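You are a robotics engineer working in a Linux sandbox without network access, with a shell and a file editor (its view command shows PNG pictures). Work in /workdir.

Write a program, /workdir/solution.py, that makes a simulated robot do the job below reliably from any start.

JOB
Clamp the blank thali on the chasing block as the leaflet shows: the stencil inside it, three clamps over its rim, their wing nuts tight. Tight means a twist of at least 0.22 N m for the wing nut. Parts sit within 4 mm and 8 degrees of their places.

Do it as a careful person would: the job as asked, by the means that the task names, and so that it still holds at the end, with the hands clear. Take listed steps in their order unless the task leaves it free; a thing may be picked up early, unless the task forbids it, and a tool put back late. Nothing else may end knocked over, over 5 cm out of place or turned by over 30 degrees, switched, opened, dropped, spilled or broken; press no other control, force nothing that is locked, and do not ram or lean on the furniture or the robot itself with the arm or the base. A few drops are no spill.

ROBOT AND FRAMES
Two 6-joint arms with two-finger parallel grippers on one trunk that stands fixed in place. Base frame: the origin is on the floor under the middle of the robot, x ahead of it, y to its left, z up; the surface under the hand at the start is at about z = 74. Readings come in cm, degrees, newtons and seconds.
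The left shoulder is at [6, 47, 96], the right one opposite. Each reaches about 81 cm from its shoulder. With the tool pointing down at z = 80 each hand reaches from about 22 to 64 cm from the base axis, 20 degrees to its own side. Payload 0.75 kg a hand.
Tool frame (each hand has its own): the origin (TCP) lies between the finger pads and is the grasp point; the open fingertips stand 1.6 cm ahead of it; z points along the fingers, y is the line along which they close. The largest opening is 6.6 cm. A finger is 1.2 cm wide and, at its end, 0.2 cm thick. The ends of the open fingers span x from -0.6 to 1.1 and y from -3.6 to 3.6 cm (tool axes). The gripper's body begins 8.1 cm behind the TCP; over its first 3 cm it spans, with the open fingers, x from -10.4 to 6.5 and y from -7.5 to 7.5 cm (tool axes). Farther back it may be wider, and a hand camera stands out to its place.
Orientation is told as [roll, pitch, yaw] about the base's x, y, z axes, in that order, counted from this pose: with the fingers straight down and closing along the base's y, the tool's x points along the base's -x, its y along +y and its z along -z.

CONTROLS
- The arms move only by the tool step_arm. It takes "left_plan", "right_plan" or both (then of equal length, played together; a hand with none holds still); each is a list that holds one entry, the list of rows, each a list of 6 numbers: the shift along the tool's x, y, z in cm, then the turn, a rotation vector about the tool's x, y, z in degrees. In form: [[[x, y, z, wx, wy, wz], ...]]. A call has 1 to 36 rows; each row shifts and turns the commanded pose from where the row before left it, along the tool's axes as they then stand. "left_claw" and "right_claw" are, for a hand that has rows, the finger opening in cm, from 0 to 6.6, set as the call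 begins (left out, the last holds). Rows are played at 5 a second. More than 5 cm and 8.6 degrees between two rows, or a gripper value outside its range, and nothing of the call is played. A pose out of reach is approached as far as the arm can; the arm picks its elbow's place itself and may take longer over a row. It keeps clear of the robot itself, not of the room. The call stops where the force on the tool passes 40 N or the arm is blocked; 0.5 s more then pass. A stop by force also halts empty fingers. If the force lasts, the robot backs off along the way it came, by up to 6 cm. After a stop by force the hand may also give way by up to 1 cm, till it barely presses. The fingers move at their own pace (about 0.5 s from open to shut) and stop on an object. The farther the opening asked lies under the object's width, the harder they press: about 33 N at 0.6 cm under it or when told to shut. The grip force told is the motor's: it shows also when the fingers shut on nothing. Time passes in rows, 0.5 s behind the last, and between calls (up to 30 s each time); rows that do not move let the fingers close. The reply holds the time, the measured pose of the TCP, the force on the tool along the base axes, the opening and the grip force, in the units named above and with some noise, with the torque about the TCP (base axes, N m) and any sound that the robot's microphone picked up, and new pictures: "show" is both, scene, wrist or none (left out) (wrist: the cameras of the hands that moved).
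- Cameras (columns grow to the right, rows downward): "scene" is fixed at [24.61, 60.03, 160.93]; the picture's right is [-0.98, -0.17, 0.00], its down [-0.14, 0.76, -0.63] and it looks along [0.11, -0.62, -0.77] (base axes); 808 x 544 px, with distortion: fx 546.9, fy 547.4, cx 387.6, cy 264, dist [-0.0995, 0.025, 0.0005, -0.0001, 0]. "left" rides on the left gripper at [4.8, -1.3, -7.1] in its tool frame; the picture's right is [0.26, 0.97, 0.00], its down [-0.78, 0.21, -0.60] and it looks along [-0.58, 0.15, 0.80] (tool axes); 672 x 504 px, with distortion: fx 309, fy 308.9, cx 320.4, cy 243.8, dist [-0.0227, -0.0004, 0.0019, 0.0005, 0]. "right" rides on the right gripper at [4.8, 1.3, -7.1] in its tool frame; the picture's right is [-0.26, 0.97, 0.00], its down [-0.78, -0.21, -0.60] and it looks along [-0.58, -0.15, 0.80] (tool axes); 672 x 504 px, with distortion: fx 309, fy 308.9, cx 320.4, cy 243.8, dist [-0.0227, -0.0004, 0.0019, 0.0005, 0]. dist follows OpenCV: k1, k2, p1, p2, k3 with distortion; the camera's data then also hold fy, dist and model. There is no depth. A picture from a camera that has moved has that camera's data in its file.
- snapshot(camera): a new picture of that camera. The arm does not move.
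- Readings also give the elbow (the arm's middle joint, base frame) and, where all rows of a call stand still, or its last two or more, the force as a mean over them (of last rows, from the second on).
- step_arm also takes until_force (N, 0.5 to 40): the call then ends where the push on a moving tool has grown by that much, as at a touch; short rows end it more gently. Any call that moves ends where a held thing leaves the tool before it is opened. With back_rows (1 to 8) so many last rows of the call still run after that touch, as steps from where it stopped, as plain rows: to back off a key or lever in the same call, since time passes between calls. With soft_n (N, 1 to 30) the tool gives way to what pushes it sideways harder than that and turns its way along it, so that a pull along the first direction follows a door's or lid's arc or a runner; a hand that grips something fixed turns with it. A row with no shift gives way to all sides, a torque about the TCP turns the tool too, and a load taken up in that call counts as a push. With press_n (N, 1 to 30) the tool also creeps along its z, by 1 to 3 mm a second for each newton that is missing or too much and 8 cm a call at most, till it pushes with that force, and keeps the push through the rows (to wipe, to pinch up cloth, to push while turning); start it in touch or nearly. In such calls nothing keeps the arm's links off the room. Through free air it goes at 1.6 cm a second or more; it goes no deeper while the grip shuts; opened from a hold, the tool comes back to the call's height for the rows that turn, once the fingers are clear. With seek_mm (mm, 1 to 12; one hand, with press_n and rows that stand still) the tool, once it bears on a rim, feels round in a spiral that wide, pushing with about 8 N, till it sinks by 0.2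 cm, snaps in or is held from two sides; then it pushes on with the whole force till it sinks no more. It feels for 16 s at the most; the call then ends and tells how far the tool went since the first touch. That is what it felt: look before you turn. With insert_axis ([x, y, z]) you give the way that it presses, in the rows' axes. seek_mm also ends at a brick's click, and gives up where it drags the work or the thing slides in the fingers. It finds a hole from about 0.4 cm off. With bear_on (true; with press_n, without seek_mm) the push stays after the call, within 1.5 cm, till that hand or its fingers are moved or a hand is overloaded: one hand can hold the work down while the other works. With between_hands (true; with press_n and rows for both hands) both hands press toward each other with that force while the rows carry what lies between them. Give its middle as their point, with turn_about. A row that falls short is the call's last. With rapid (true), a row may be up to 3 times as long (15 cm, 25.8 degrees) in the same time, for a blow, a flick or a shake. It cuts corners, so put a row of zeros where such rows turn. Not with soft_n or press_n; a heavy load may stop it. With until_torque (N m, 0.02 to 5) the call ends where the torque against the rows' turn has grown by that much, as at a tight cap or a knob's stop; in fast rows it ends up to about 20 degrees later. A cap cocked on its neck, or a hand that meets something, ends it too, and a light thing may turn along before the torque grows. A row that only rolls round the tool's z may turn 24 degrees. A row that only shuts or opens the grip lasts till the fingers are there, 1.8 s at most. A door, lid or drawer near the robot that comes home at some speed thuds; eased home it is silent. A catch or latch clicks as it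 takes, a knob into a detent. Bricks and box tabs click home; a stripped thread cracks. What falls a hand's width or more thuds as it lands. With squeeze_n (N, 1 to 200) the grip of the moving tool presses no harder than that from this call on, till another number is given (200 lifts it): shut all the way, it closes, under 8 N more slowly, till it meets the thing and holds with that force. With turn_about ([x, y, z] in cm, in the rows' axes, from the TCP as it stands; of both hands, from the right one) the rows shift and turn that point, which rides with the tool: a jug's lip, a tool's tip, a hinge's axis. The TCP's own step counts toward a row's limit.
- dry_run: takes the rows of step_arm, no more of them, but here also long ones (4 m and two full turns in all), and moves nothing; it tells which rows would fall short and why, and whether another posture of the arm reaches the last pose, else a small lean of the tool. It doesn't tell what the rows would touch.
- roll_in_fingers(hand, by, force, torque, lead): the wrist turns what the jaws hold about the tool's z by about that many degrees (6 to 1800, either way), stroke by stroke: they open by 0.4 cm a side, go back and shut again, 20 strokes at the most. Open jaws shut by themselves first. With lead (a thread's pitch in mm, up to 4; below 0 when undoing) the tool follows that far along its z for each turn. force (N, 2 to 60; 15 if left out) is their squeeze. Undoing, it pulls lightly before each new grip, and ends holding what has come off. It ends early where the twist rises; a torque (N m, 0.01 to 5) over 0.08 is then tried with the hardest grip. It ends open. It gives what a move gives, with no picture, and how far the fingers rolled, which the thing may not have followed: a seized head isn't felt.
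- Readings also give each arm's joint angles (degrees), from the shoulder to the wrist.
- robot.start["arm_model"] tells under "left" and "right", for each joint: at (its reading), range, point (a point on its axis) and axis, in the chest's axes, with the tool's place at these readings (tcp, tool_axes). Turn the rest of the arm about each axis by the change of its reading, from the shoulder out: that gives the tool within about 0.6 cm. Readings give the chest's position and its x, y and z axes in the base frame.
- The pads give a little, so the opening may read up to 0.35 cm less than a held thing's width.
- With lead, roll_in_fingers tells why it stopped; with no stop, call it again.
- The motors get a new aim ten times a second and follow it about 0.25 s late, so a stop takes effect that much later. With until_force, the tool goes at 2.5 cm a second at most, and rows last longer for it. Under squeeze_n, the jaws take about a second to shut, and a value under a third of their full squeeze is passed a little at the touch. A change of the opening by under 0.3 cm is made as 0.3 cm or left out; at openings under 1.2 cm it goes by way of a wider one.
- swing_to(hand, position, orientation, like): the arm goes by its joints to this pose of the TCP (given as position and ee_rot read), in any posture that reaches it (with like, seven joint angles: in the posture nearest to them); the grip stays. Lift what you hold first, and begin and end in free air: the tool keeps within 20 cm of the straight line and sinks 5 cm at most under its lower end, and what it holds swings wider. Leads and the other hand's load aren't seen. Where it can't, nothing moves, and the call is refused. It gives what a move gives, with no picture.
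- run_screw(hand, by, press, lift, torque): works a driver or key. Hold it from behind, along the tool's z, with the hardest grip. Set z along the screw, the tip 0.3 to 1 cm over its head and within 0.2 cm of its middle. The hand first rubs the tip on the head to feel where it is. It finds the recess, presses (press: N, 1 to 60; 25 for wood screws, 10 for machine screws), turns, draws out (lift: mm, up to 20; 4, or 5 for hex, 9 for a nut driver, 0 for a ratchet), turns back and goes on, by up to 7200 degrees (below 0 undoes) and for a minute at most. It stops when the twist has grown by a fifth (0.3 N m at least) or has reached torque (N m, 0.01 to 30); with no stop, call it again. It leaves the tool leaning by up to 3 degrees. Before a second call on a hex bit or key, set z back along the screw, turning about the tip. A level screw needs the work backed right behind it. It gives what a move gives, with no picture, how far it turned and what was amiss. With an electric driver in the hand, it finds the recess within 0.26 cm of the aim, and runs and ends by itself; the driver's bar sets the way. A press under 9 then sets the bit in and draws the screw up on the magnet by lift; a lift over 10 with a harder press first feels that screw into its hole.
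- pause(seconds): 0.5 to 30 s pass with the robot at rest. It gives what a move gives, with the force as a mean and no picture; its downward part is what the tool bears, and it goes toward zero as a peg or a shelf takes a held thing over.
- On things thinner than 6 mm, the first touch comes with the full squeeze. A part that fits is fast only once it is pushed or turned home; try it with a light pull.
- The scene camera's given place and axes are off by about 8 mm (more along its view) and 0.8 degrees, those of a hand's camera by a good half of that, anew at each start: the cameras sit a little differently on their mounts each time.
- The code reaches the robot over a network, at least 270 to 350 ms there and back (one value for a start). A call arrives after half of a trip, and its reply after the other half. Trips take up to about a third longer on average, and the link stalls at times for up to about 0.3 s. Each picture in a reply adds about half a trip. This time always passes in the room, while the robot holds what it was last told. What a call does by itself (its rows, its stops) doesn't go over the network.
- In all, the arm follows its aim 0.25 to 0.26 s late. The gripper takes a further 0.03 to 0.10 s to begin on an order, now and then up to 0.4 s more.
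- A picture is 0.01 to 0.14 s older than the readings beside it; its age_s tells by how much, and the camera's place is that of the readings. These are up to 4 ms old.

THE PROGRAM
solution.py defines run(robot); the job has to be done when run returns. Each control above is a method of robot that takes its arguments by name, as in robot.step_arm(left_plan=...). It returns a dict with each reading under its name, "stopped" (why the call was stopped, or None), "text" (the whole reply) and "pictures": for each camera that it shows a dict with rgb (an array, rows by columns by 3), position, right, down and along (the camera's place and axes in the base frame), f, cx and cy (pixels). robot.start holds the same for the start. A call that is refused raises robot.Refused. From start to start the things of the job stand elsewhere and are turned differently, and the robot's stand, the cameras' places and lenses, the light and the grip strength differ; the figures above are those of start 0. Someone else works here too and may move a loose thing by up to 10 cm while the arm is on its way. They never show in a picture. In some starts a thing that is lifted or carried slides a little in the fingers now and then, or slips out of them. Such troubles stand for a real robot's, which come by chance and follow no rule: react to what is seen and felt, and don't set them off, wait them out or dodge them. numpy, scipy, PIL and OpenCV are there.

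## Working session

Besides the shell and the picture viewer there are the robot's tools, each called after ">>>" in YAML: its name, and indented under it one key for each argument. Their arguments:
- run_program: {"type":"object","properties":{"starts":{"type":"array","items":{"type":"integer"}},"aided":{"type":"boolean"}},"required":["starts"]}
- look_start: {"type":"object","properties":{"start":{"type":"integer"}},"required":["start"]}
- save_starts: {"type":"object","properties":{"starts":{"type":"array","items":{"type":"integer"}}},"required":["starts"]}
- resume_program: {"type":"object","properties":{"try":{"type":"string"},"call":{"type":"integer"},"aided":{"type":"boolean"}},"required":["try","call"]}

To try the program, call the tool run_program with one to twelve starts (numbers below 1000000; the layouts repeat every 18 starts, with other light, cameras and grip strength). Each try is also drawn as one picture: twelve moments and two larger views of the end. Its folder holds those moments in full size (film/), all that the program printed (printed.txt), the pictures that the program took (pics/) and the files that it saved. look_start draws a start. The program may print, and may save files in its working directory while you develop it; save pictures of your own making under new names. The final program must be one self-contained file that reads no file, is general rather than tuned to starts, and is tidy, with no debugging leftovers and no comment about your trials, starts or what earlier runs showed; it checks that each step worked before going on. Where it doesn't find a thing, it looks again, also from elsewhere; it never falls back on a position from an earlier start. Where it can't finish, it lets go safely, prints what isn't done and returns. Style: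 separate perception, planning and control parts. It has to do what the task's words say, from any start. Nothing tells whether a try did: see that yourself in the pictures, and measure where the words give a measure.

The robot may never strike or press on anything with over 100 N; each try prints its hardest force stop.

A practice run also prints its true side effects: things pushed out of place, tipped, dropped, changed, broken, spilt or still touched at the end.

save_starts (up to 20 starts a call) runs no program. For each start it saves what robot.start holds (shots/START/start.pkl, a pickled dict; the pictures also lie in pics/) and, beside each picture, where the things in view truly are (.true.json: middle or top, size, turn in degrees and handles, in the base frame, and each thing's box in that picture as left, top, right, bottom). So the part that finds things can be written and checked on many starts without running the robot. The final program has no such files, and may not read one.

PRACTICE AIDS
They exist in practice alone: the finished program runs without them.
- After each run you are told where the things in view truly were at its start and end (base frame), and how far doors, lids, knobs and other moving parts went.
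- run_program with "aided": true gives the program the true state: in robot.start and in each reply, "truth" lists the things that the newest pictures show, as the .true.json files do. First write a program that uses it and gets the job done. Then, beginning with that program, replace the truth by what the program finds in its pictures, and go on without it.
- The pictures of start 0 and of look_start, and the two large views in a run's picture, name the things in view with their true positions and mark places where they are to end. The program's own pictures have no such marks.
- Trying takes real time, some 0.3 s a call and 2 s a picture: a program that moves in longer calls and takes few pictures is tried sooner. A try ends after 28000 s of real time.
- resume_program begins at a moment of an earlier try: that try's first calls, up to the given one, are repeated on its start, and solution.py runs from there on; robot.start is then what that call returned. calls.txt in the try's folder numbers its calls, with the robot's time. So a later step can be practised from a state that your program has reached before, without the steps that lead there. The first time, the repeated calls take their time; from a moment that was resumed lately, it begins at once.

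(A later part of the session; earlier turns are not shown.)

```bash
cd /workdir && wc -l src/*.py dev/*.py && cat src/a_head.py src/b_geometry.py src/c_models.py
```

```text
    17 src/a_head.py
   114 src/b_geometry.py
   238 src/c_models.py
   248 src/d_perception.py
   157 src/e_finding.py
    85 src/f_planning.py
   141 src/h_control.py
    19 dev/data.py
    47 dev/exp.py
    15 dev/grid.py
    99 dev/kin.py
    20 dev/mont.py
    12 dev/show.py
  1012 dev/sol.py
     8 dev/t1.py
    55 dev/t10.py
    17 dev/t11.py
    29 dev/t12.py
     9 dev/t2.py
    13 dev/t3.py
    12 dev/t4.py
    26 dev/t5.py
    22 dev/t6.py
    29 dev/t7.py
    15 dev/t8.py
    13 dev/t9.py
   165 dev/vis.py
    51 dev/x1.py
  2688 total
"""Clamp the thali on the chasing block: thali, stencil, three clamps, three wing nuts.

The hand cameras find every part by fitting its edges. The block serves as a turntable: both
hands turn it so that each stud comes within reach. Lengths are in cm, angles in degrees.
"""
from dataclasses import dataclass, field
from functools import cached_property

import cv2
import numpy as np
from numpy.linalg import inv, norm
from scipy.spatial import ConvexHull
from scipy.spatial.transform import Rotation


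class Trouble(Exception):
    """A step did not work out; the caller may look again and retry."""
# ======================================================================================
# Geometry and kinematics (poses are 4 x 4 matrices; most functions also take stacks)
# ======================================================================================

def rot(axis, degrees):
    a = np.radians(degrees)
    i, j = {'x': (1, 2), 'y': (2, 0), 'z': (0, 1)}[axis]
    T = np.zeros(np.shape(a) + (4, 4)) + np.eye(4)
    T[..., i, i] = T[..., j, j] = np.cos(a)
    T[..., j, i], T[..., i, j] = np.sin(a), -np.sin(a)
    return T


def shift(x=0., y=0., z=0.):
    p = np.stack(np.broadcast_arrays(x, y, z), -1)
    T = np.zeros(p.shape[:-1] + (4, 4)) + np.eye(4)
    T[..., :3, 3] = p
    return T


def frame(R, p):
    T = shift(*np.moveaxis(np.asarray(p, float), -1, 0)) + np.zeros(np.shape(R)[:-2] + (4, 4))
    T[..., :3, :3] = R
    return T


def twist(x):
    """Pose from a shift and a rotation vector."""
    x = np.asarray(x, float)
    return frame(Rotation.from_rotvec(x[..., 3:], degrees=True).as_matrix(), x[..., :3])


def untwist(T):
    return np.concatenate([T[..., :3, 3], Rotation.from_matrix(T[..., :3, :3]).as_rotvec(degrees=True)], -1)


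def apply(T, points):
    return points @ np.swapaxes(T[..., :3, :3], -1, -2) + T[..., None, :3, 3]


def spot(T, point=(0, 0, 0)):
    return T[..., :3, :3] @ np.asarray(point, float) + T[..., :3, 3]


def unit(v):
    return v / np.maximum(norm(v, axis=-1, keepdims=True), 1e-9)


def wrap(angle, period=360):
    return (angle + period / 2) % period - period / 2


def bearing(v):
    return np.degrees(np.arctan2(v[..., 1], v[..., 0]))


def yaw(T):
    return bearing(T[..., :2, 0])


def arccos(c):
    return np.degrees(np.arccos(np.clip(c, -1, 1)))


def tilt(T):
    return arccos(T[..., 2, 2])


def swing(a, b):
    """The least turn that takes direction a to direction b."""
    a, b = unit(np.asarray(a, float)), unit(np.asarray(b, float))
    v = unit(np.cross(a, b)) * arccos((a * b).sum(-1))[..., None]
    return twist(np.concatenate([0 * v, v], -1))


def grid(*axes):
    return [a.ravel() for a in np.meshgrid(*axes, indexing='ij')]


def span(limit, step):
    n = round(limit / step)
    return np.arange(-n, n + 1) * step


def jacobian(f, x, h=1e-3):
    y = f(x)
    return y, np.stack([(f(x + h * e) - y) / h for e in np.eye(len(x))], -1)


UP = np.array([0., 0, 1])
DOWN = rot('y', 180)
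SIDES = ('left', 'right')
SHOULDER = {'left': np.array([6., 47, 96]), 'right': np.array([6., -47, 96])}
ELBOW_OFFSET, LINK, HAND_LENGTH = 5.955, 30., 19.98


def forward(side, q):
    a = np.moveaxis(q, -1, 0)
    return (shift(*SHOULDER[side]) @ rot('z', a[0]) @ rot('y', a[1]) @ shift(ELBOW_OFFSET, 0, LINK)
            @ rot('y', a[2]) @ shift(z=LINK) @ rot('z', a[3]) @ rot('y', a[4]) @ rot('z', a[5])
            @ shift(z=HAND_LENGTH))


def inverse(side, T):
    """Elbow-up joint angles; a pose out of reach gives a stretched elbow."""
    wrist = spot(T, (0, 0, -HAND_LENGTH)) - SHOULDER[side]
    upper, skew = np.hypot(ELBOW_OFFSET, LINK), np.degrees(np.arctan2(ELBOW_OFFSET, LINK))
    bend = np.radians(arccos(((wrist ** 2).sum(-1) - upper ** 2 - LINK ** 2) / (2 * upper * LINK)))
    waist, elbow = bearing(wrist), np.degrees(bend) + skew
    shoulder = arccos(unit(wrist)[..., 2]) - skew - np.degrees(
        np.arctan2(LINK * np.sin(bend), upper + LINK * np.cos(bend)))
    W = rot('y', -shoulder - elbow) @ rot('z', -waist) @ T
    return np.stack([waist, shoulder, elbow, bearing(W[..., :2, 2]), tilt(W),
                     np.degrees(np.arctan2(W[..., 2, 1], -W[..., 2, 0]))], -1)
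# ======================================================================================
# Models of the things and of the hand
# ======================================================================================

def ring(r, z, n, x=0., y=0.):
    a = np.arange(n) * 2 * np.pi / n
    return np.c_[x + r * np.cos(a), y + r * np.sin(a), np.full(n, z)]


def corners(xs, ys, zs):
    return np.stack(grid(xs, ys, zs), -1).astype(float)


class Shape:
    """Edges to look for in pictures, and convex solids that hide things and must not be hit."""

    def __init__(self, step=1.):
        self.step, self.solids, self.cones = step, [], []
        self.points, self.tangents = np.zeros((0, 3)), np.zeros((0, 3))

    def add(self, points, tangents):
        self.points, self.tangents = np.r_[self.points, points], np.r_[self.tangents, unit(tangents)]

    def line(self, *knots):
        for a, b in zip(np.array(knots, float), np.array(knots[1:], float)):
            n = max(1, round(norm(b - a) / self.step))
            self.add(a + (np.arange(n)[:, None] + .5) / n * (b - a), np.tile(b - a, (n, 1)))

    def circle(self, r, z, x=0., y=0.):
        p = ring(r, z, max(10, int(2 * np.pi * r / self.step)), x, y)
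        self.add(p, np.cross(UP, p - (x, y, z)))

    def solid(self, vertices):
        self.solids.append(np.array(vertices, float))
        return self

    def cone(self, r0, z0, r1, z1, x=0., y=0., marks=0, sides=12):
        """A round solid whose outline is looked for at so many heights."""
        self.cones += [(x, y, r0 + t * (r1 - r0), z0 + t * (z1 - z0), (r1 - r0) / (z1 - z0))
                       for t in (np.arange(marks) + .5) / max(marks, 1)]
        self.solid(np.r_[ring(r0, z0, sides, x, y), ring(r1, z1, sides, x, y)])

    @cached_property
    def faces(self):
        return [np.unique(ConvexHull(v).equations.round(4), axis=0) for v in self.solids]

    @cached_property
    def vertices(self):
        return np.concatenate(self.solids)

    @cached_property
    def middle(self):
        return (self.vertices.min(0) + self.vertices.max(0)) / 2

    def hides(self, eye, points):
        planes = np.concatenate(self.faces)
        starts = np.cumsum([0] + [len(f) for f in self.faces[:-1]])
        rate = (eye - points) @ planes[:, :3].T
        t = -(points @ planes[:, :3].T + planes[:, 3] + .02) / np.where(np.abs(rate) < 1e-9, 1e-9, rate)
        enter = np.maximum.reduceat(np.where(rate < 0, t, 0), starts, 1)
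        leave = np.minimum.reduceat(np.where(rate >= 0, t, 1), starts, 1)
        return (np.maximum(enter, 0) < np.minimum(leave, 1)).any(1)

    def edges(self, eye):
        """The edge points that show from the eye, and their directions."""
        points, tangents = [self.points], [self.tangents]
        if self.cones:
            x, y, r, z, slope = np.array(self.cones).T
            toward = eye[:2] - np.c_[x, y]
            half = arccos((r + slope * (eye[2] - z)) / norm(toward, axis=1))
            for a in np.radians([bearing(toward) - half, bearing(toward) + half]):
                points.append(np.c_[x + r * np.cos(a), y + r * np.sin(a), z])
                tangents.append(unit(np.c_[slope * np.cos(a), slope * np.sin(a), np.ones(len(a))]))
        points, tangents = np.concatenate(points), np.concatenate(tangents)
        shown = ~self.hides(eye, points)
        return points[shown], tangents[shown]

    def distance(self, points, horizon=7.):
        """Signed distance from the solids, up to the horizon."""
        result = np.full(len(points), horizon)

        def within(vertices, p):
            return ((p > vertices.min(0) - horizon) & (p < vertices.max(0) + horizon)).all(1)

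        near = np.flatnonzero(within(self.vertices, points))
        for vertices, planes in zip(self.solids, self.faces):
            i = near[within(vertices, points[near])]
            result[i] = np.minimum(result[i], (points[i] @ planes[:, :3].T + planes[:, 3]).max(1))
        return result


TABLE_HEIGHT, BOARD_HEIGHT = 74., 1.2
RACK, RACK_HEIGHT = ((-11.85, -8.1), (-33.5, -16.5)), 2.2
BLOCK_RADIUS, BLOCK_TOP, PAD_TOP = 13.5, 4.5, 4.8
STUD_CIRCLE, STUD_TOP, CLAMP_TOP = 10.29, 9.4, 7.7
STUDS = rot('z', np.array([0, 120, 240])) @ shift(STUD_CIRCLE)
THALI_RADIUS, THALI_WALL, THALI_HEIGHT, THALI_FLOOR = 8.5, .2, 2., .2
STENCIL_RADIUS, KNOB_RADIUS, KNOB_TOP, LEAF_PITCH = 7.95, 1.18, 3.4, 30
CLAMP_NOSE, CLAMP_HEEL, CLAMP_HEIGHT, CLAMP_BAR = -2.6, 2.7, 3.2, .9
WING = np.array([(.83, .26), (1.68, .7), (2.09, 1.75), (2.11, 2.04), (1.93, 2.29), (1.56, 2.41),
                 (1.17, 2.3), (.7, 1.24)])
THREAD_PITCH = .125
FINGER_TIP, FINGER_MIDDLE, OPEN = 1.6, .25, 6.6


def block_shape(studs=True):
    s = Shape(.6)
    for r, z in ((BLOCK_RADIUS, BLOCK_TOP - .29), (8., PAD_TOP), (BLOCK_RADIUS, 3.), (BLOCK_RADIUS, 1.)):
        s.circle(r, z)
    s.cone(BLOCK_RADIUS, 0, BLOCK_RADIUS, BLOCK_TOP - .29, sides=48)
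    s.cone(BLOCK_RADIUS, BLOCK_TOP - .29, BLOCK_RADIUS - .29, BLOCK_TOP, sides=48)
    for stud in STUDS if studs else ():
        x, y, _ = spot(stud)
        s.cone(.39, BLOCK_TOP, .39, STUD_TOP - .08, x, y, marks=20)
        s.circle(.32, STUD_TOP, x, y)
        for place, height in (((2.2, 1.4, 0), 1.), ((2.2, -1.4, 0), 1.), ((-5.785, 7.803, 0), .8)):
            s.cone(.29, BLOCK_TOP, .29, BLOCK_TOP + height, *spot(stud, place)[:2], marks=4, sides=8)
    return s


def board_shape():
    """The felt board with its frame, the rack and the pegs; x points away from the robot."""
    s = Shape(.5)
    for (x0, x1), (y0, y1), z in (((-14.4, 14.4), (-35.4, 35.4), 0), (*RACK, 0), (*RACK, RACK_HEIGHT)):
        s.line((x0, y0, z), (x1, y0, z), (x1, y1, z), (x0, y1, z), (x0, y0, z))
    s.solid(corners((-15, 15), (-36, 36), (-BOARD_HEIGHT, 0)))
    s.solid(corners(*RACK, (0, RACK_HEIGHT)))
    s.solid(corners((-10.3, -9.7), (-32, -18), (RACK_HEIGHT, 3.2)))
    for y in (17, 24.5, 32):
        s.cone(.3, 0, .3, .8, -10, y, sides=8)
        s.circle(.3, .8, -10, y)
    return s


def thali_shape():
    s = Shape(.35)
    inner = THALI_RADIUS - THALI_WALL
    for r, z in ((THALI_RADIUS, THALI_HEIGHT), (inner, THALI_HEIGHT), (8.33, .13)):
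        s.circle(r, z)
    s.cone(8.1, 0, 8.1, THALI_FLOOR, sides=24)
    section = ((8.15, 0), (8.33, 0), (inner + .04, THALI_HEIGHT), (THALI_RADIUS, THALI_HEIGHT))
    wall = np.stack([ring(r, z, 24) for r, z in section], 1)
    for k in range(24):
        s.solid(np.r_[wall[k - 1], wall[k]])
    return s


def stencil_shape(leaves=True):
    s = Shape(.4)
    s.circle(STENCIL_RADIUS, .15)
    s.cone(STENCIL_RADIUS, 0, STENCIL_RADIUS, .15, sides=24)
    s.cone(.75, .15, .75, 1.4)
    s.cone(KNOB_RADIUS, 1.4, KNOB_RADIUS, 2.85, marks=8)
    s.cone(KNOB_RADIUS, 2.85, .7, KNOB_TOP)
    leaf = np.array([(2.4, 0, .15), (3.5, .3, .15), (4.5, .5, .15), (5.3, .57, .15), (6.1, .35, .15), (6.92, 0, .15)])
    for angle in range(0, 360 * leaves, LEAF_PITCH):
        for sign in (-1, 1):
            s.line(*apply(rot('z', angle), leaf * (1, sign, 1)))
    return s


def clamp_shape():
    s = Shape(.2)
    under, inner = CLAMP_HEIGHT - CLAMP_BAR, CLAMP_HEEL - 1
    outline = [(CLAMP_NOSE, CLAMP_HEIGHT), (CLAMP_HEEL, CLAMP_HEIGHT), (CLAMP_HEEL, 0), (inner, 0),
               (inner, under), (CLAMP_NOSE, under)]
    for y in (-1, 1):
        s.line(*[(x, y, z) for x, z in outline + outline[:1]])
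    for x, z in outline:
        s.line((x, -1, z), (x, 1, z))
    s.circle(.46, CLAMP_HEIGHT)
    s.circle(.46, under)
    s.solid(corners((CLAMP_NOSE, CLAMP_HEEL), (-1, 1), (under, CLAMP_HEIGHT)))
    return s.solid(corners((inner, CLAMP_HEEL), (-1, 1), (0, CLAMP_HEIGHT)))


def nut_shape():
    s = Shape(.16)
    for r, z in ((.95, 0), (.82, 1.2), (.415, 0), (.415, 1.2)):
        s.circle(r, z)
    s.cone(.95, 0, .82, 1.2, marks=7, sides=16)
    for sign in (-1, 1):
        faces = [[(sign * x, y, z) for x, z in WING] for y in (-.175, .175)]
        s.line(*faces[0])
        s.line(*faces[1])
        s.solid(faces[0] + faces[1])
    return s


def finger_point(gap, sign, x, y, z):
    """A point of one finger: x from its middle line, y outward from its pad."""
    return FINGER_MIDDLE + x, sign * (gap / 2 + y + .101 * (FINGER_TIP - z)), z


def finger_section(gap, sign, back):
    """The four corners of a finger so far behind its tip."""
    z, thick = FINGER_TIP - back, .196 + .342 * min(back, 6)
    return np.array([finger_point(gap, sign, x, y, z) for x, y in (
        (-.484 - .364 * min(back, 5.5), 0), (.484 + .22 * back, 0),
        (.484 + .2 * back, thick), (-.484 - .2 * back, thick))])


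def finger_shape(gap):
    s = Shape(.22)
    for sign in (-1, 1):
        tip, low, high = (finger_section(gap, sign, back) for back in (0, 3.2, 5.5))
        s.line(tip[1], tip[0], high[0])
        s.line(tip[2], low[2])
        s.solid(np.r_[tip, high, finger_section(gap, sign, 7.6)])
        knuckle = [(2 + x, sign * (gap / 2 + y), -5 + z) for x, z, _ in ring(1.1, 0, 8) for y in (.2, 2.7)]
        s.solid(knuckle + [(x, sign * (gap / 2 + y), z) for x, z in ((-1.9, -6), (1.3, -8)) for y in (.2, 2.9)])
    return s


def hand_balls(side, gap):
    """The hand as rows of x, y, z and the room that each of these points needs."""
    balls = [(*p, .12 * back) for sign in (-1, 1) for back in (0, .5, 1, 1.6, 2.3, 3, 4, 5, 6, 7)
             for p in finger_section(gap, sign, back)]
    balls += [(2, sign * (gap / 2 + 1.5), -5, 1.9) for sign in (-1, 1)]
    balls += [(x, y, -8.5, 2.3) for x in (-1, 1) for y in span(6.3, 2.1)]
    balls += [(x, y, -11.3, 2.4) for x in (-5, -7.2, -9.4) for y in (-1.2, 1.2)]
    balls += [(5.4, 1.3 if side == 'right' else -1.3, -7.9, 2.3)]
    return np.array(balls + [(0, 0, z, 4.8) for z in (-13, -16.5, -20)])


def room_shape():
    """The robot's own trunk and shoulder posts."""
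    s = Shape().solid(corners((-30, 16.9), (-70, 70), (0, 83.5)))
    for x, y, z in SHOULDER.values():
        s.cone(10, 83, 8, z + 4, x, y)
    return s


BLOCK, BLOCK_RIMS, BOARD, ROOM = block_shape(), block_shape(studs=False), board_shape(), room_shape()
THALI, STENCIL, CLAMP, NUT = thali_shape(), stencil_shape(), clamp_shape(), nut_shape()
TABLE = Shape().solid(corners((-200, 200), (-200, 200), (-30, -BOARD_HEIGHT)))
UNSEEN = Shape().solid(corners((0, 200), (-200, 200), (70, 87))).solid(corners((60, 200), (-200, 200), (70, 101)))
LEAFLET_ZONE = Shape().solid([(x, y, z) for x, z in ((15, -2), (22, 26), (60, 26), (60, -2)) for y in (-36, 36)])
```

```bash
cd /workdir && cat src/d_perception.py src/e_finding.py
```

```text
# ======================================================================================
# Perception: edge fitting
# ======================================================================================

def picture_pose(picture):
    axes = np.c_[picture['right'], picture['down'], picture['along']]
    return frame(Rotation.from_matrix(axes).as_matrix(), picture['position'])


def contrast(change):
    """Strength of a change of log colour; hue counts for more than brightness."""
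    grey = change.mean(-1, keepdims=True)
    return np.sqrt(grey[..., 0] ** 2 + 3 * ((change - grey) ** 2).sum(-1))


def edge_weight(strength):
    return np.clip((strength - .03) / .12, 0, 1)


def edge_maps(image, spread):
    """Blurred edge evidence for each of eight directions."""
    dx, dy = (cv2.Sobel(image, -1, *order, ksize=3) / 4 for order in ((1, 0), (0, 1)))
    angles = np.arange(8, dtype=np.float32) * np.float32(np.pi / 8)
    maps = np.array([contrast(dx * np.cos(a) + dy * np.sin(a)) for a in angles])
    maps = (edge_weight(maps) * (maps > .88 * maps.max(0))).astype(np.float32)
    disc = cv2.getStructuringElement(cv2.MORPH_ELLIPSE, (2 * spread + 1,) * 2)
    maps = np.array([cv2.GaussianBlur(cv2.dilate(m, disc), (0, 0), .7 * spread) for m in maps])
    return maps - .5 * maps.mean(0)


def edge_direction(tangent):
    return np.round(np.arctan2(tangent[..., 0], -tangent[..., 1]) * 8 / np.pi).astype(int) % 8


class View:
    """A picture with its lens, its pose, and the mask of what the fingers hide."""

    def __init__(self, picture, pose, cast=0.):
        self.rgb, self.pose, self.cast = np.asarray(picture['rgb']), pose, cast
        self.focal = np.array([picture['f'], picture.get('fy', picture['f'])])
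        self.centre = np.array([picture['cx'], picture['cy']])
        self.lens = np.array(picture.get('dist', np.zeros(5)), float)
        self.hidden = np.zeros(self.rgb.shape[:2], np.uint8)

    @cached_property
    def image(self):
        return cv2.GaussianBlur(np.log(self.rgb.astype(np.float32) + 25), (0, 0), .7)

    @cached_property
    def tones(self):
        """Red over green, green over blue and brightness, less the camera's cast."""
        r, g, b = np.moveaxis(cv2.GaussianBlur(np.log(self.rgb.astype(np.float32) + 12), (0, 0), 1.2), -1, 0)
        return np.stack([r - g, g - b, (r + g + b) / 3], -1) - np.float32(self.cast)

    def pixels(self, points):
        """Where points, given in the camera's frame, show."""
        x = np.clip(points[..., :2] / np.maximum(points[..., 2:], .3), -20, 20)
        r = np.minimum((x * x).sum(-1, keepdims=True), 4)
        k1, k2, p1, p2, _ = self.lens
        p = np.array([p2, p1])
        return (x * (1 + k1 * r + k2 * r * r + 2 * (x @ p)[..., None]) + r * p) * self.focal + self.centre

    def project(self, points):
        return self.pixels(apply(inv(self.pose), points))

    def cells(self, pixels):
        """Rows and columns of pixels, and whether they are in plain view."""
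        size = np.array(self.hidden.shape[::-1])
        inside = ((pixels > 3) & (pixels < size - 4)).all(-1)
        column, row = np.moveaxis(np.where(inside[..., None], pixels, 0).round().astype(int), -1, 0)
        return row, column, inside & (self.hidden[row, column] == 0)

    def silhouette(self, shape, pose, grow=0):
        mask = np.zeros_like(self.hidden)
        for solid in shape.solids:
            cv2.fillConvexPoly(mask, cv2.convexHull(self.project(apply(pose, solid)).round().astype(np.int32)), 1)
        return cv2.dilate(mask, np.ones((2 * grow + 1,) * 2, np.uint8))

    def edges(self, shape, pose, others):
        """The shape's edge points that neither it nor the other (shape, pose) things hide."""
        points, tangents = shape.edges(spot(inv(pose) @ self.pose))
        seen = apply(inv(self.pose) @ pose, points)
        keep = np.flatnonzero((seen[:, 2] > 1) & self.cells(self.pixels(seen))[2])
        for other, place in others:
            keep = keep[~other.hides(spot(inv(place) @ self.pose), apply(inv(place) @ pose, points[keep]))]
        return points[keep], tangents[keep]

    def match(self, pose, points, tangents, reach):
        """For each model point: how far off the picture's edge is, its weight, and the Jacobian."""
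        M = inv(self.pose) @ pose
        seen = apply(M, points)
        at = self.pixels(seen)
        slopes = np.stack([(self.pixels(seen + .01 * M[:3, k]) - at) / .01 for k in range(3)], -1)
        along = unit(np.einsum('nij,nj->ni', slopes, tangents))
        across = np.c_[-along[:, 1], along[:, 0]]
        steps = np.arange(-reach - 2, reach + 2.1)
        probes = (at[:, None, None] + steps[:, None, None] * across[:, None, None]
                  + np.array([[-1.5], [0], [1.5]]) * along[:, None, None]).astype(np.float32)
        colours = cv2.remap(self.image, probes.reshape(len(at), -1, 2), None, cv2.INTER_LINEAR,
                            borderMode=cv2.BORDER_REPLICATE).reshape(len(at), -1, 3, 3).mean(2)
        strength = contrast(colours[:, 2:] - colours[:, :-2])
        inner, steps = strength[:, 1:-1], steps[2:-2]
        merit = ((inner >= strength[:, :-2]) & (inner >= strength[:, 2:])) * np.sqrt(inner)
        merit = merit * np.exp(-.7 * (steps / reach) ** 2)
        i, j = np.arange(len(at)), merit.argmax(1)
        a, b, c = strength[i, j], strength[i, j + 1], strength[i, j + 2]
        miss = steps[j] + np.clip(.5 * (a - c) / np.minimum(a - 2 * b + c, -1e-6), -.5, .5)
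        pull = np.einsum('nij,ni->nj', slopes, across)
        return miss, edge_weight(b) * (merit[i, j] > 0), np.c_[pull, np.radians(np.cross(points, pull))], across


@dataclass
class Fit:
    pose: np.ndarray
    quality: float = 0.
    count: int = 0
    information: np.ndarray = field(default_factory=lambda: np.zeros((6, 6)))


def fit(views, shape, pose, reaches=(8, 5, 3, 2, 2), slack=(1, 8), others=(), prior=None):
    """Pull the shape's edges onto those of the pictures. Slack is the doubt about the prior pose."""
    size = 6 + 2 * len(views)
    drift = np.full(size - 6, 1.5 if len(views) > 1 else .01)
    stiffness = np.r_[np.broadcast_to(np.reshape(slack, (2, -1)), (2, 3)).ravel(), drift] ** -2.
    prior = pose if prior is None else prior
    for reach in reaches:
        rows = []
        for k, view in enumerate(views):
            points, tangents = view.edges(shape, pose, others)
            if len(points):
                miss, weight, J, across = view.match(pose, points, tangents, reach)
                rows.append(np.c_[miss, weight, J, np.kron(np.eye(len(views))[k], across)])
        if not rows:
            return Fit(pose)
        rows = np.concatenate(rows)
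        miss, weight, J = rows[:, 0], rows[:, 1], rows[:, 2:]
        strayed, x = np.r_[untwist(inv(prior) @ pose), 0 * drift], np.zeros(size)
        for scale in (1, .6, .35, .25):
            weighted = J.T * weight / (1 + ((miss - J @ x) / max(.6, scale * reach)) ** 2) ** 2
            x = np.linalg.solve(weighted @ J + np.diag(stiffness), weighted @ miss - stiffness * strayed)
        pose = pose @ twist(x[:6])
    quality = (weight * np.exp(-.5 * (miss - J @ x) ** 2)).sum() / (len(miss) + 5)
    return Fit(pose, quality, len(miss), (weighted @ J)[:6, :6])


def best(fits):
    return max(fits, key=lambda f: f.quality)


def distinct(poses, scores, count, shape, apart):
    """The best poses, leaving out those that hardly differ from a better one."""
    marks = apply(poses, shape.middle + corners(*[(-1, 1)] * 3) * np.ptp(shape.vertices, axis=0) / 3)
    scores, chosen = scores.copy(), []
    while len(chosen) < count and np.isfinite(scores).any():
        chosen.append(scores.argmax())
        scores[norm(marks - marks[chosen[-1]], axis=-1).mean(-1) < apart] = -np.inf
    return poses[chosen]


def search(view, shape, poses, count, apart, spread=3, others=()):
    """Those of many similar poses whose edges agree best with the picture."""
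    typical = poses[len(poses) // 2]
    points, tangents = shape.edges(spot(inv(typical) @ view.pose))
    for other, place in others:
        keep = ~other.hides(spot(inv(place) @ view.pose), apply(inv(place) @ typical, points))
        points, tangents = points[keep], tangents[keep]
    every = len(points) // 200 + 1
    maps, scores = edge_maps(view.image, spread), []
    for M in np.array_split(inv(view.pose) @ poses, len(poses) // 2000 + 1):
        at = view.pixels(apply(M, points[::every]))
        ahead = view.pixels(apply(M, (points + .05 * tangents)[::every]))
        row, column, shown = view.cells(at)
        scores.append((maps[edge_direction(ahead - at), row, column] * shown).sum(1) / (shown.sum(1) + 20))
    return distinct(poses, np.concatenate(scores), count, shape, apart)


# ======================================================================================
# Perception: calibration
# ======================================================================================

def camera_mount(pictures, nominal):
    """The camera's true pose on the tool, from how the open fingers show in several pictures."""
    view = View(dict(pictures[0], rgb=np.max([p['rgb'] for p in pictures], 0)), nominal)
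    fingers = finger_shape(OPEN)
    guesses = search(view, fingers, shift(*grid(span(1.5, .1), span(1.5, .1), span(2.4, .3))), 6, .25)
    found = best(fit([view], fingers, guess, slack=(1, .7)) for guess in guesses)
    return inv(found.pose) @ nominal, found.quality


def block_in(view, guess, doubt):
    """Search a picture for the block, which stands within about so many cm of the guess."""
    step = np.clip(doubt / 20, .5, 1)
    places = guess @ shift(*grid(span(doubt, step), span(doubt, step), span(3, 1.5)))
    rims = [fit([view], BLOCK_RIMS, place, (16, 12, 8, 5, 3, 2), (3, 5))
            for place in search(view, BLOCK_RIMS, places, 8, 2., spread=4)]
    rim = max(rims, key=lambda f: f.quality * min(f.count, 150)).pose
    turns = rim @ rot('z', np.arange(-60, 60, 4))
    scores = np.array([fit([view], BLOCK, turned, (6,), (.1, 2)).quality for turned in turns])
    return best(fit([view], BLOCK, turned, slack=(1, 4)) for turned in distinct(turns, scores, 4, BLOCK, 1.))


class Calibration:
    """Kalman filter over both arms' joint errors and the block's place, fed by sightings of the block."""
    ARM = {'left': 0, 'right': 8}

    def __init__(self):
        self.state = np.r_[np.zeros(16), 0, 0, TABLE_HEIGHT + BOARD_HEIGHT, 0]
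        self.doubt = np.diag(np.r_[[1, 1, 1.5, 3.5, 3.5, 4, .7, .7] * 2, 100, 100, .3, 100] ** 2)
        self.mount = {}

    def offsets(self, side):
        return self.state[self.ARM[side]:][:6]

    def camera_on_tool(self, side, state=None):
        errors = (self.state if state is None else state)[self.ARM[side]:]
        return rot('x', errors[6]) @ rot('y', errors[7]) @ self.mount[side]

    def camera(self, side, joints, state=None):
        errors = (self.state if state is None else state)[self.ARM[side]:]
        return forward(side, joints + errors[:6]) @ self.camera_on_tool(side, state)

    def block(self, state=None):
        x, y, z, turn = (self.state if state is None else state)[16:]
        return shift(x, y, z) @ rot('z', turn)

    def block_moved(self, pose, distance, angle):
        self.state[[16, 17, 19]] = *pose[:2, 3], self.state[19] + wrap(yaw(pose) - self.state[19])
        self.doubt[[16, 17, 19], [16, 17, 19]] += np.array([distance, distance, angle]) ** 2

    def update(self, side, joints, seen, information):
        """Take in the block's pose as the camera saw it."""
        def miss(state):
            return untwist(inv(seen) @ inv(self.camera(side, joints, state)) @ self.block(state))

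        _, shake = jacobian(lambda x: untwist(inv(seen) @ twist(x) @ seen), np.zeros(6))
        noise = inv(.1 * information + 1e-4 * np.eye(6)) + shake @ np.diag([.06] * 3 + [.15] * 3) ** 2 @ shake.T
        state = self.state
        for _ in range(3):
            error, J = jacobian(miss, state)
            error = error + J @ (self.state - state)
            spread = J @ self.doubt @ J.T + noise
            surprise = error @ np.linalg.solve(spread, error)
            if surprise > 40:
                self.block_moved(self.block(), .3, 1.5)
                spread = J @ self.doubt @ J.T + noise * surprise / 20
            gain = self.doubt @ J.T @ inv(spread)
            state = self.state - gain @ error
        self.state, self.doubt = state, self.doubt - gain @ spread @ gain.T
# ======================================================================================
# Perception: finding the things on the table
# ======================================================================================

@dataclass(frozen=True)
class Colour:
    hue: tuple
    tolerance: tuple
    brightness: tuple

    def likeness(self, tones):
        low, high = self.brightness
        bright = np.clip(np.minimum(tones[..., 2] - low, high - tones[..., 2]) / .2 + .5, 0, 1)
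        off = (((tones[..., :2] - self.hue) / self.tolerance) ** 2).sum(-1)
        return (bright / (1 + off ** 2)).astype(np.float32)


FELT = Colour((-.37, .2), (.17, .15), (3.5, 5.2))
BRASS = Colour((.04, .28), (.075, .14), (4.45, 6))
STEEL = Colour((-.04, -.04), (.08, .09), (4.7, 6))
BLACK_STEEL = Colour((-.04, -.06), (.11, .12), (3, 5))


def colour_cast(views):
    """How far a camera's picture of the felt is from the felt's known tone."""
    tones = np.concatenate([v.tones[::3, ::3].reshape(-1, 3) + v.cast for v in views])
    return np.median(tones[FELT.likeness(tones) > .3], 0) - (*FELT.hue, 4.5)


class TableMap:
    """The table from above: how well each spot has shown a colour, over several views."""
    CELL = .25

    def __init__(self, views, height, others):
        self.x, self.y = np.meshgrid(np.arange(15, 80, self.CELL), np.arange(-66, 60, self.CELL), indexing='ij')
        self.height = height
        points = np.stack([self.x, self.y, np.full(self.x.shape, height)], -1)
        self.samples = []
        for view in views:
            seen = apply(inv(view.pose), points)
            row, column, shown = view.cells(view.pixels(seen))
            for shape, pose in others:
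                shown &= view.silhouette(shape, pose, 2)[row, column] == 0
            steep = (view.pose[2, 3] - height) / norm(seen, axis=-1)
            self.samples.append((view.tones[row, column], shown * (seen[..., 2] > 1) * steep ** 4))

    def likeness(self, colour):
        weight = sum(w for _, w in self.samples)
        return sum(colour.likeness(tones) * w for tones, w in self.samples) / (weight + .05)

    def peaks(self, colour, radius, count, surround=1.):
        """Best places and scores for a blob of this colour and size."""
        likeness = self.likeness(colour)
        x, y = np.meshgrid(*[span(2 * radius, self.CELL)] * 2)
        inner, outer = np.hypot(x, y) < radius, np.abs(np.hypot(x, y) - 1.75 * radius) < .25 * radius
        score = cv2.filter2D(likeness, -1, inner / inner.sum() - surround * outer / outer.sum())
        found = []
        for _ in range(count):
            i = np.unravel_index(score.argmax(), score.shape)
            found.append((np.array([self.x[i], self.y[i], self.height]), score[i]))
            score[np.hypot(self.x - self.x[i], self.y - self.y[i]) < 1.9 * radius] = -1
        return found


def find_board(views, block):
    """The board's pose: the felt's outline first, then its edges in all views."""
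    others = [(BLOCK, block)]
    table = TableMap(views, block[2, 3], others)
    felt = cv2.morphologyEx((table.likeness(FELT) > .5).astype(np.uint8), cv2.MORPH_OPEN, np.ones((4, 4))) > 0
    felt &= np.hypot(table.x - block[0, 3], table.y - block[1, 3]) < 52
    (x, y), (a, b), angle = cv2.minAreaRect(np.c_[table.x[felt], table.y[felt]].astype(np.float32))
    guess = shift(x, y, block[2, 3]) @ rot('z', wrap(angle + 90 * (a > b), 180))
    return best(fit(views, BOARD, guess, reaches, ((2, 2, .02), (.02, .02, 3)), others)
                for reaches in ((16, 10, 6, 4, 3), (6, 4, 3)))


class Templates:
    """A small part's look from every side, for finding its pose without a guess."""
    SCALE, DISTANCE, HALF = 8, 16., 42

    def __init__(self, shape):
        k = np.arange(190) + .5
        sides = spot(rot('z', 137.508 * k) @ rot('y', arccos(1 - 2 * k / len(k))), UP)
        backdrop = np.c_[np.stack(grid(span(3.6, .2), span(3.6, .2)), -1), np.full(37 * 37, self.DISTANCE)]
        rolls = rot('z', np.arange(0, 360, 12))
        records = []
        for M in shift(z=self.DISTANCE) @ swing(sides, -UP) @ shift(*-shape.middle):
            inside = backdrop[shape.hides(spot(inv(M)), apply(inv(M), 2 * backdrop))]
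            poses = rolls @ shift(*-inside[:, :2].mean(0)) @ M
            points, tangents = shape.edges(spot(inv(M)))
            some = np.linspace(0, len(points) - 1, 64).astype(int)
            at, ahead = (self.flat(apply(poses, p[some])) for p in (points, points + .05 * tangents))
            body = inside[np.linspace(0, len(inside) - 1, 32).astype(int)] - (*inside[:, :2].mean(0), 0)
            records.append((poses, self.index(at) + edge_direction(ahead - at) * (2 * self.HALF + 1) ** 2,
                            self.index(self.flat(apply(rolls, body))), np.full(len(rolls), .04 * len(inside))))
        self.poses, self.edges, self.bodies, self.areas = map(np.concatenate, zip(*records))

    def flat(self, points):
        return points[..., :2] / points[..., 2:] * self.DISTANCE * self.SCALE

    def index(self, at):
        at = at.round().astype(np.int32) + self.HALF
        return at[..., 1] * (2 * self.HALF + 1) + at[..., 0]

    def guesses(self, view, place, colour):
        """Poses and scores for a part whose blob has its middle at the place."""
        axes = view.pose @ swing(UP, spot(inv(view.pose), place))
        distance = norm(place - spot(view.pose))
        x, y = np.meshgrid(*[np.arange(-self.HALF, self.HALF + 1) / self.SCALE] * 2)
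        at = view.project(apply(axes, np.stack([x, y, np.full(x.shape, distance)], -1)))
        shown = view.cells(at)[2]
        patch, tones = (cv2.remap(image, at.astype(np.float32), None, cv2.INTER_LINEAR, borderMode=cv2.BORDER_REPLICATE)
                        for image in (view.image, view.tones))
        edges, blob = (edge_maps(patch, 2) * shown).ravel(), colour.likeness(tones) * shown
        area = blob[np.hypot(x, y) < 3.2].sum() / self.SCALE ** 2
        steps = np.stack(grid(span(6, 2), span(6, 2)), -1)
        scores = []
        for offset in self.index(steps) - self.index(np.zeros(2)):
            shared = blob.ravel()[self.bodies + offset].mean(1) * self.areas
            scores.append(edges[self.edges + offset].mean(1) + .5 * shared / (self.areas + area - shared))
        moves = steps[np.argmax(scores, 0)] / self.SCALE
        return axes @ shift(*moves.T, distance - self.DISTANCE) @ self.poses, np.max(scores, 0)


def blob_middle(views, place, colour):
    """The point that the views' blobs of this colour, near the place, agree on."""
    A, b = .03 * np.eye(3), .03 * place
    for view in views:
        likeness = colour.likeness(view.tones) * (view.hidden == 0)
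        scale = view.focal[0] / norm(place - spot(view.pose))
        likeness = cv2.morphologyEx(likeness, cv2.MORPH_OPEN, np.ones((int(.4 * scale) + 1,) * 2))
        rows, columns = np.nonzero(likeness > .3)
        at = view.project(place[None])[0]
        for _ in range(5):
            w = likeness[rows, columns] * (np.hypot(columns - at[0], rows - at[1]) < 3.2 * scale)
            at = (np.array([columns @ w, rows @ w]) + at) / (w.sum() + 1)
        ray = unit(view.pose[:3, :3] @ np.r_[(at - view.centre) / view.focal, 1])
        across = np.eye(3) - np.outer(ray, ray)
        A, b = A + across, b + across @ spot(view.pose)
    return np.linalg.solve(A, b)


def coverage(views, shape, pose, colour):
    """The share of the shape's outline that shows its colour."""
    inside = [colour.likeness(v.tones[(v.silhouette(shape, pose) > 0) & (v.hidden == 0)]) for v in views]
    return sum(x.sum() for x in inside) / (sum(len(x) for x in inside) + 20)


def small_part_in(views, shape, templates, colour, place, others):
    """A clamp's or nut's pose, from two or more close views of the place."""
    place = blob_middle(views, place, colour)
    guesses = np.concatenate([distinct(*templates.guesses(view, place, colour), 12, shape, .6) for view in views[-3:]])
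    rough = sorted((fit(views, shape, guess, (10, 6, 4), (.8, 15)) for guess in guesses), key=lambda f: -f.quality)
    fine = [fit(views, shape, f.pose, (6, 4, 3, 2, 2), (.5, 10), others) for f in rough[:6]]
    for f in fine:
        f.quality *= min(1., .4 + coverage(views, shape, f.pose, colour))
    return best(fine)
```

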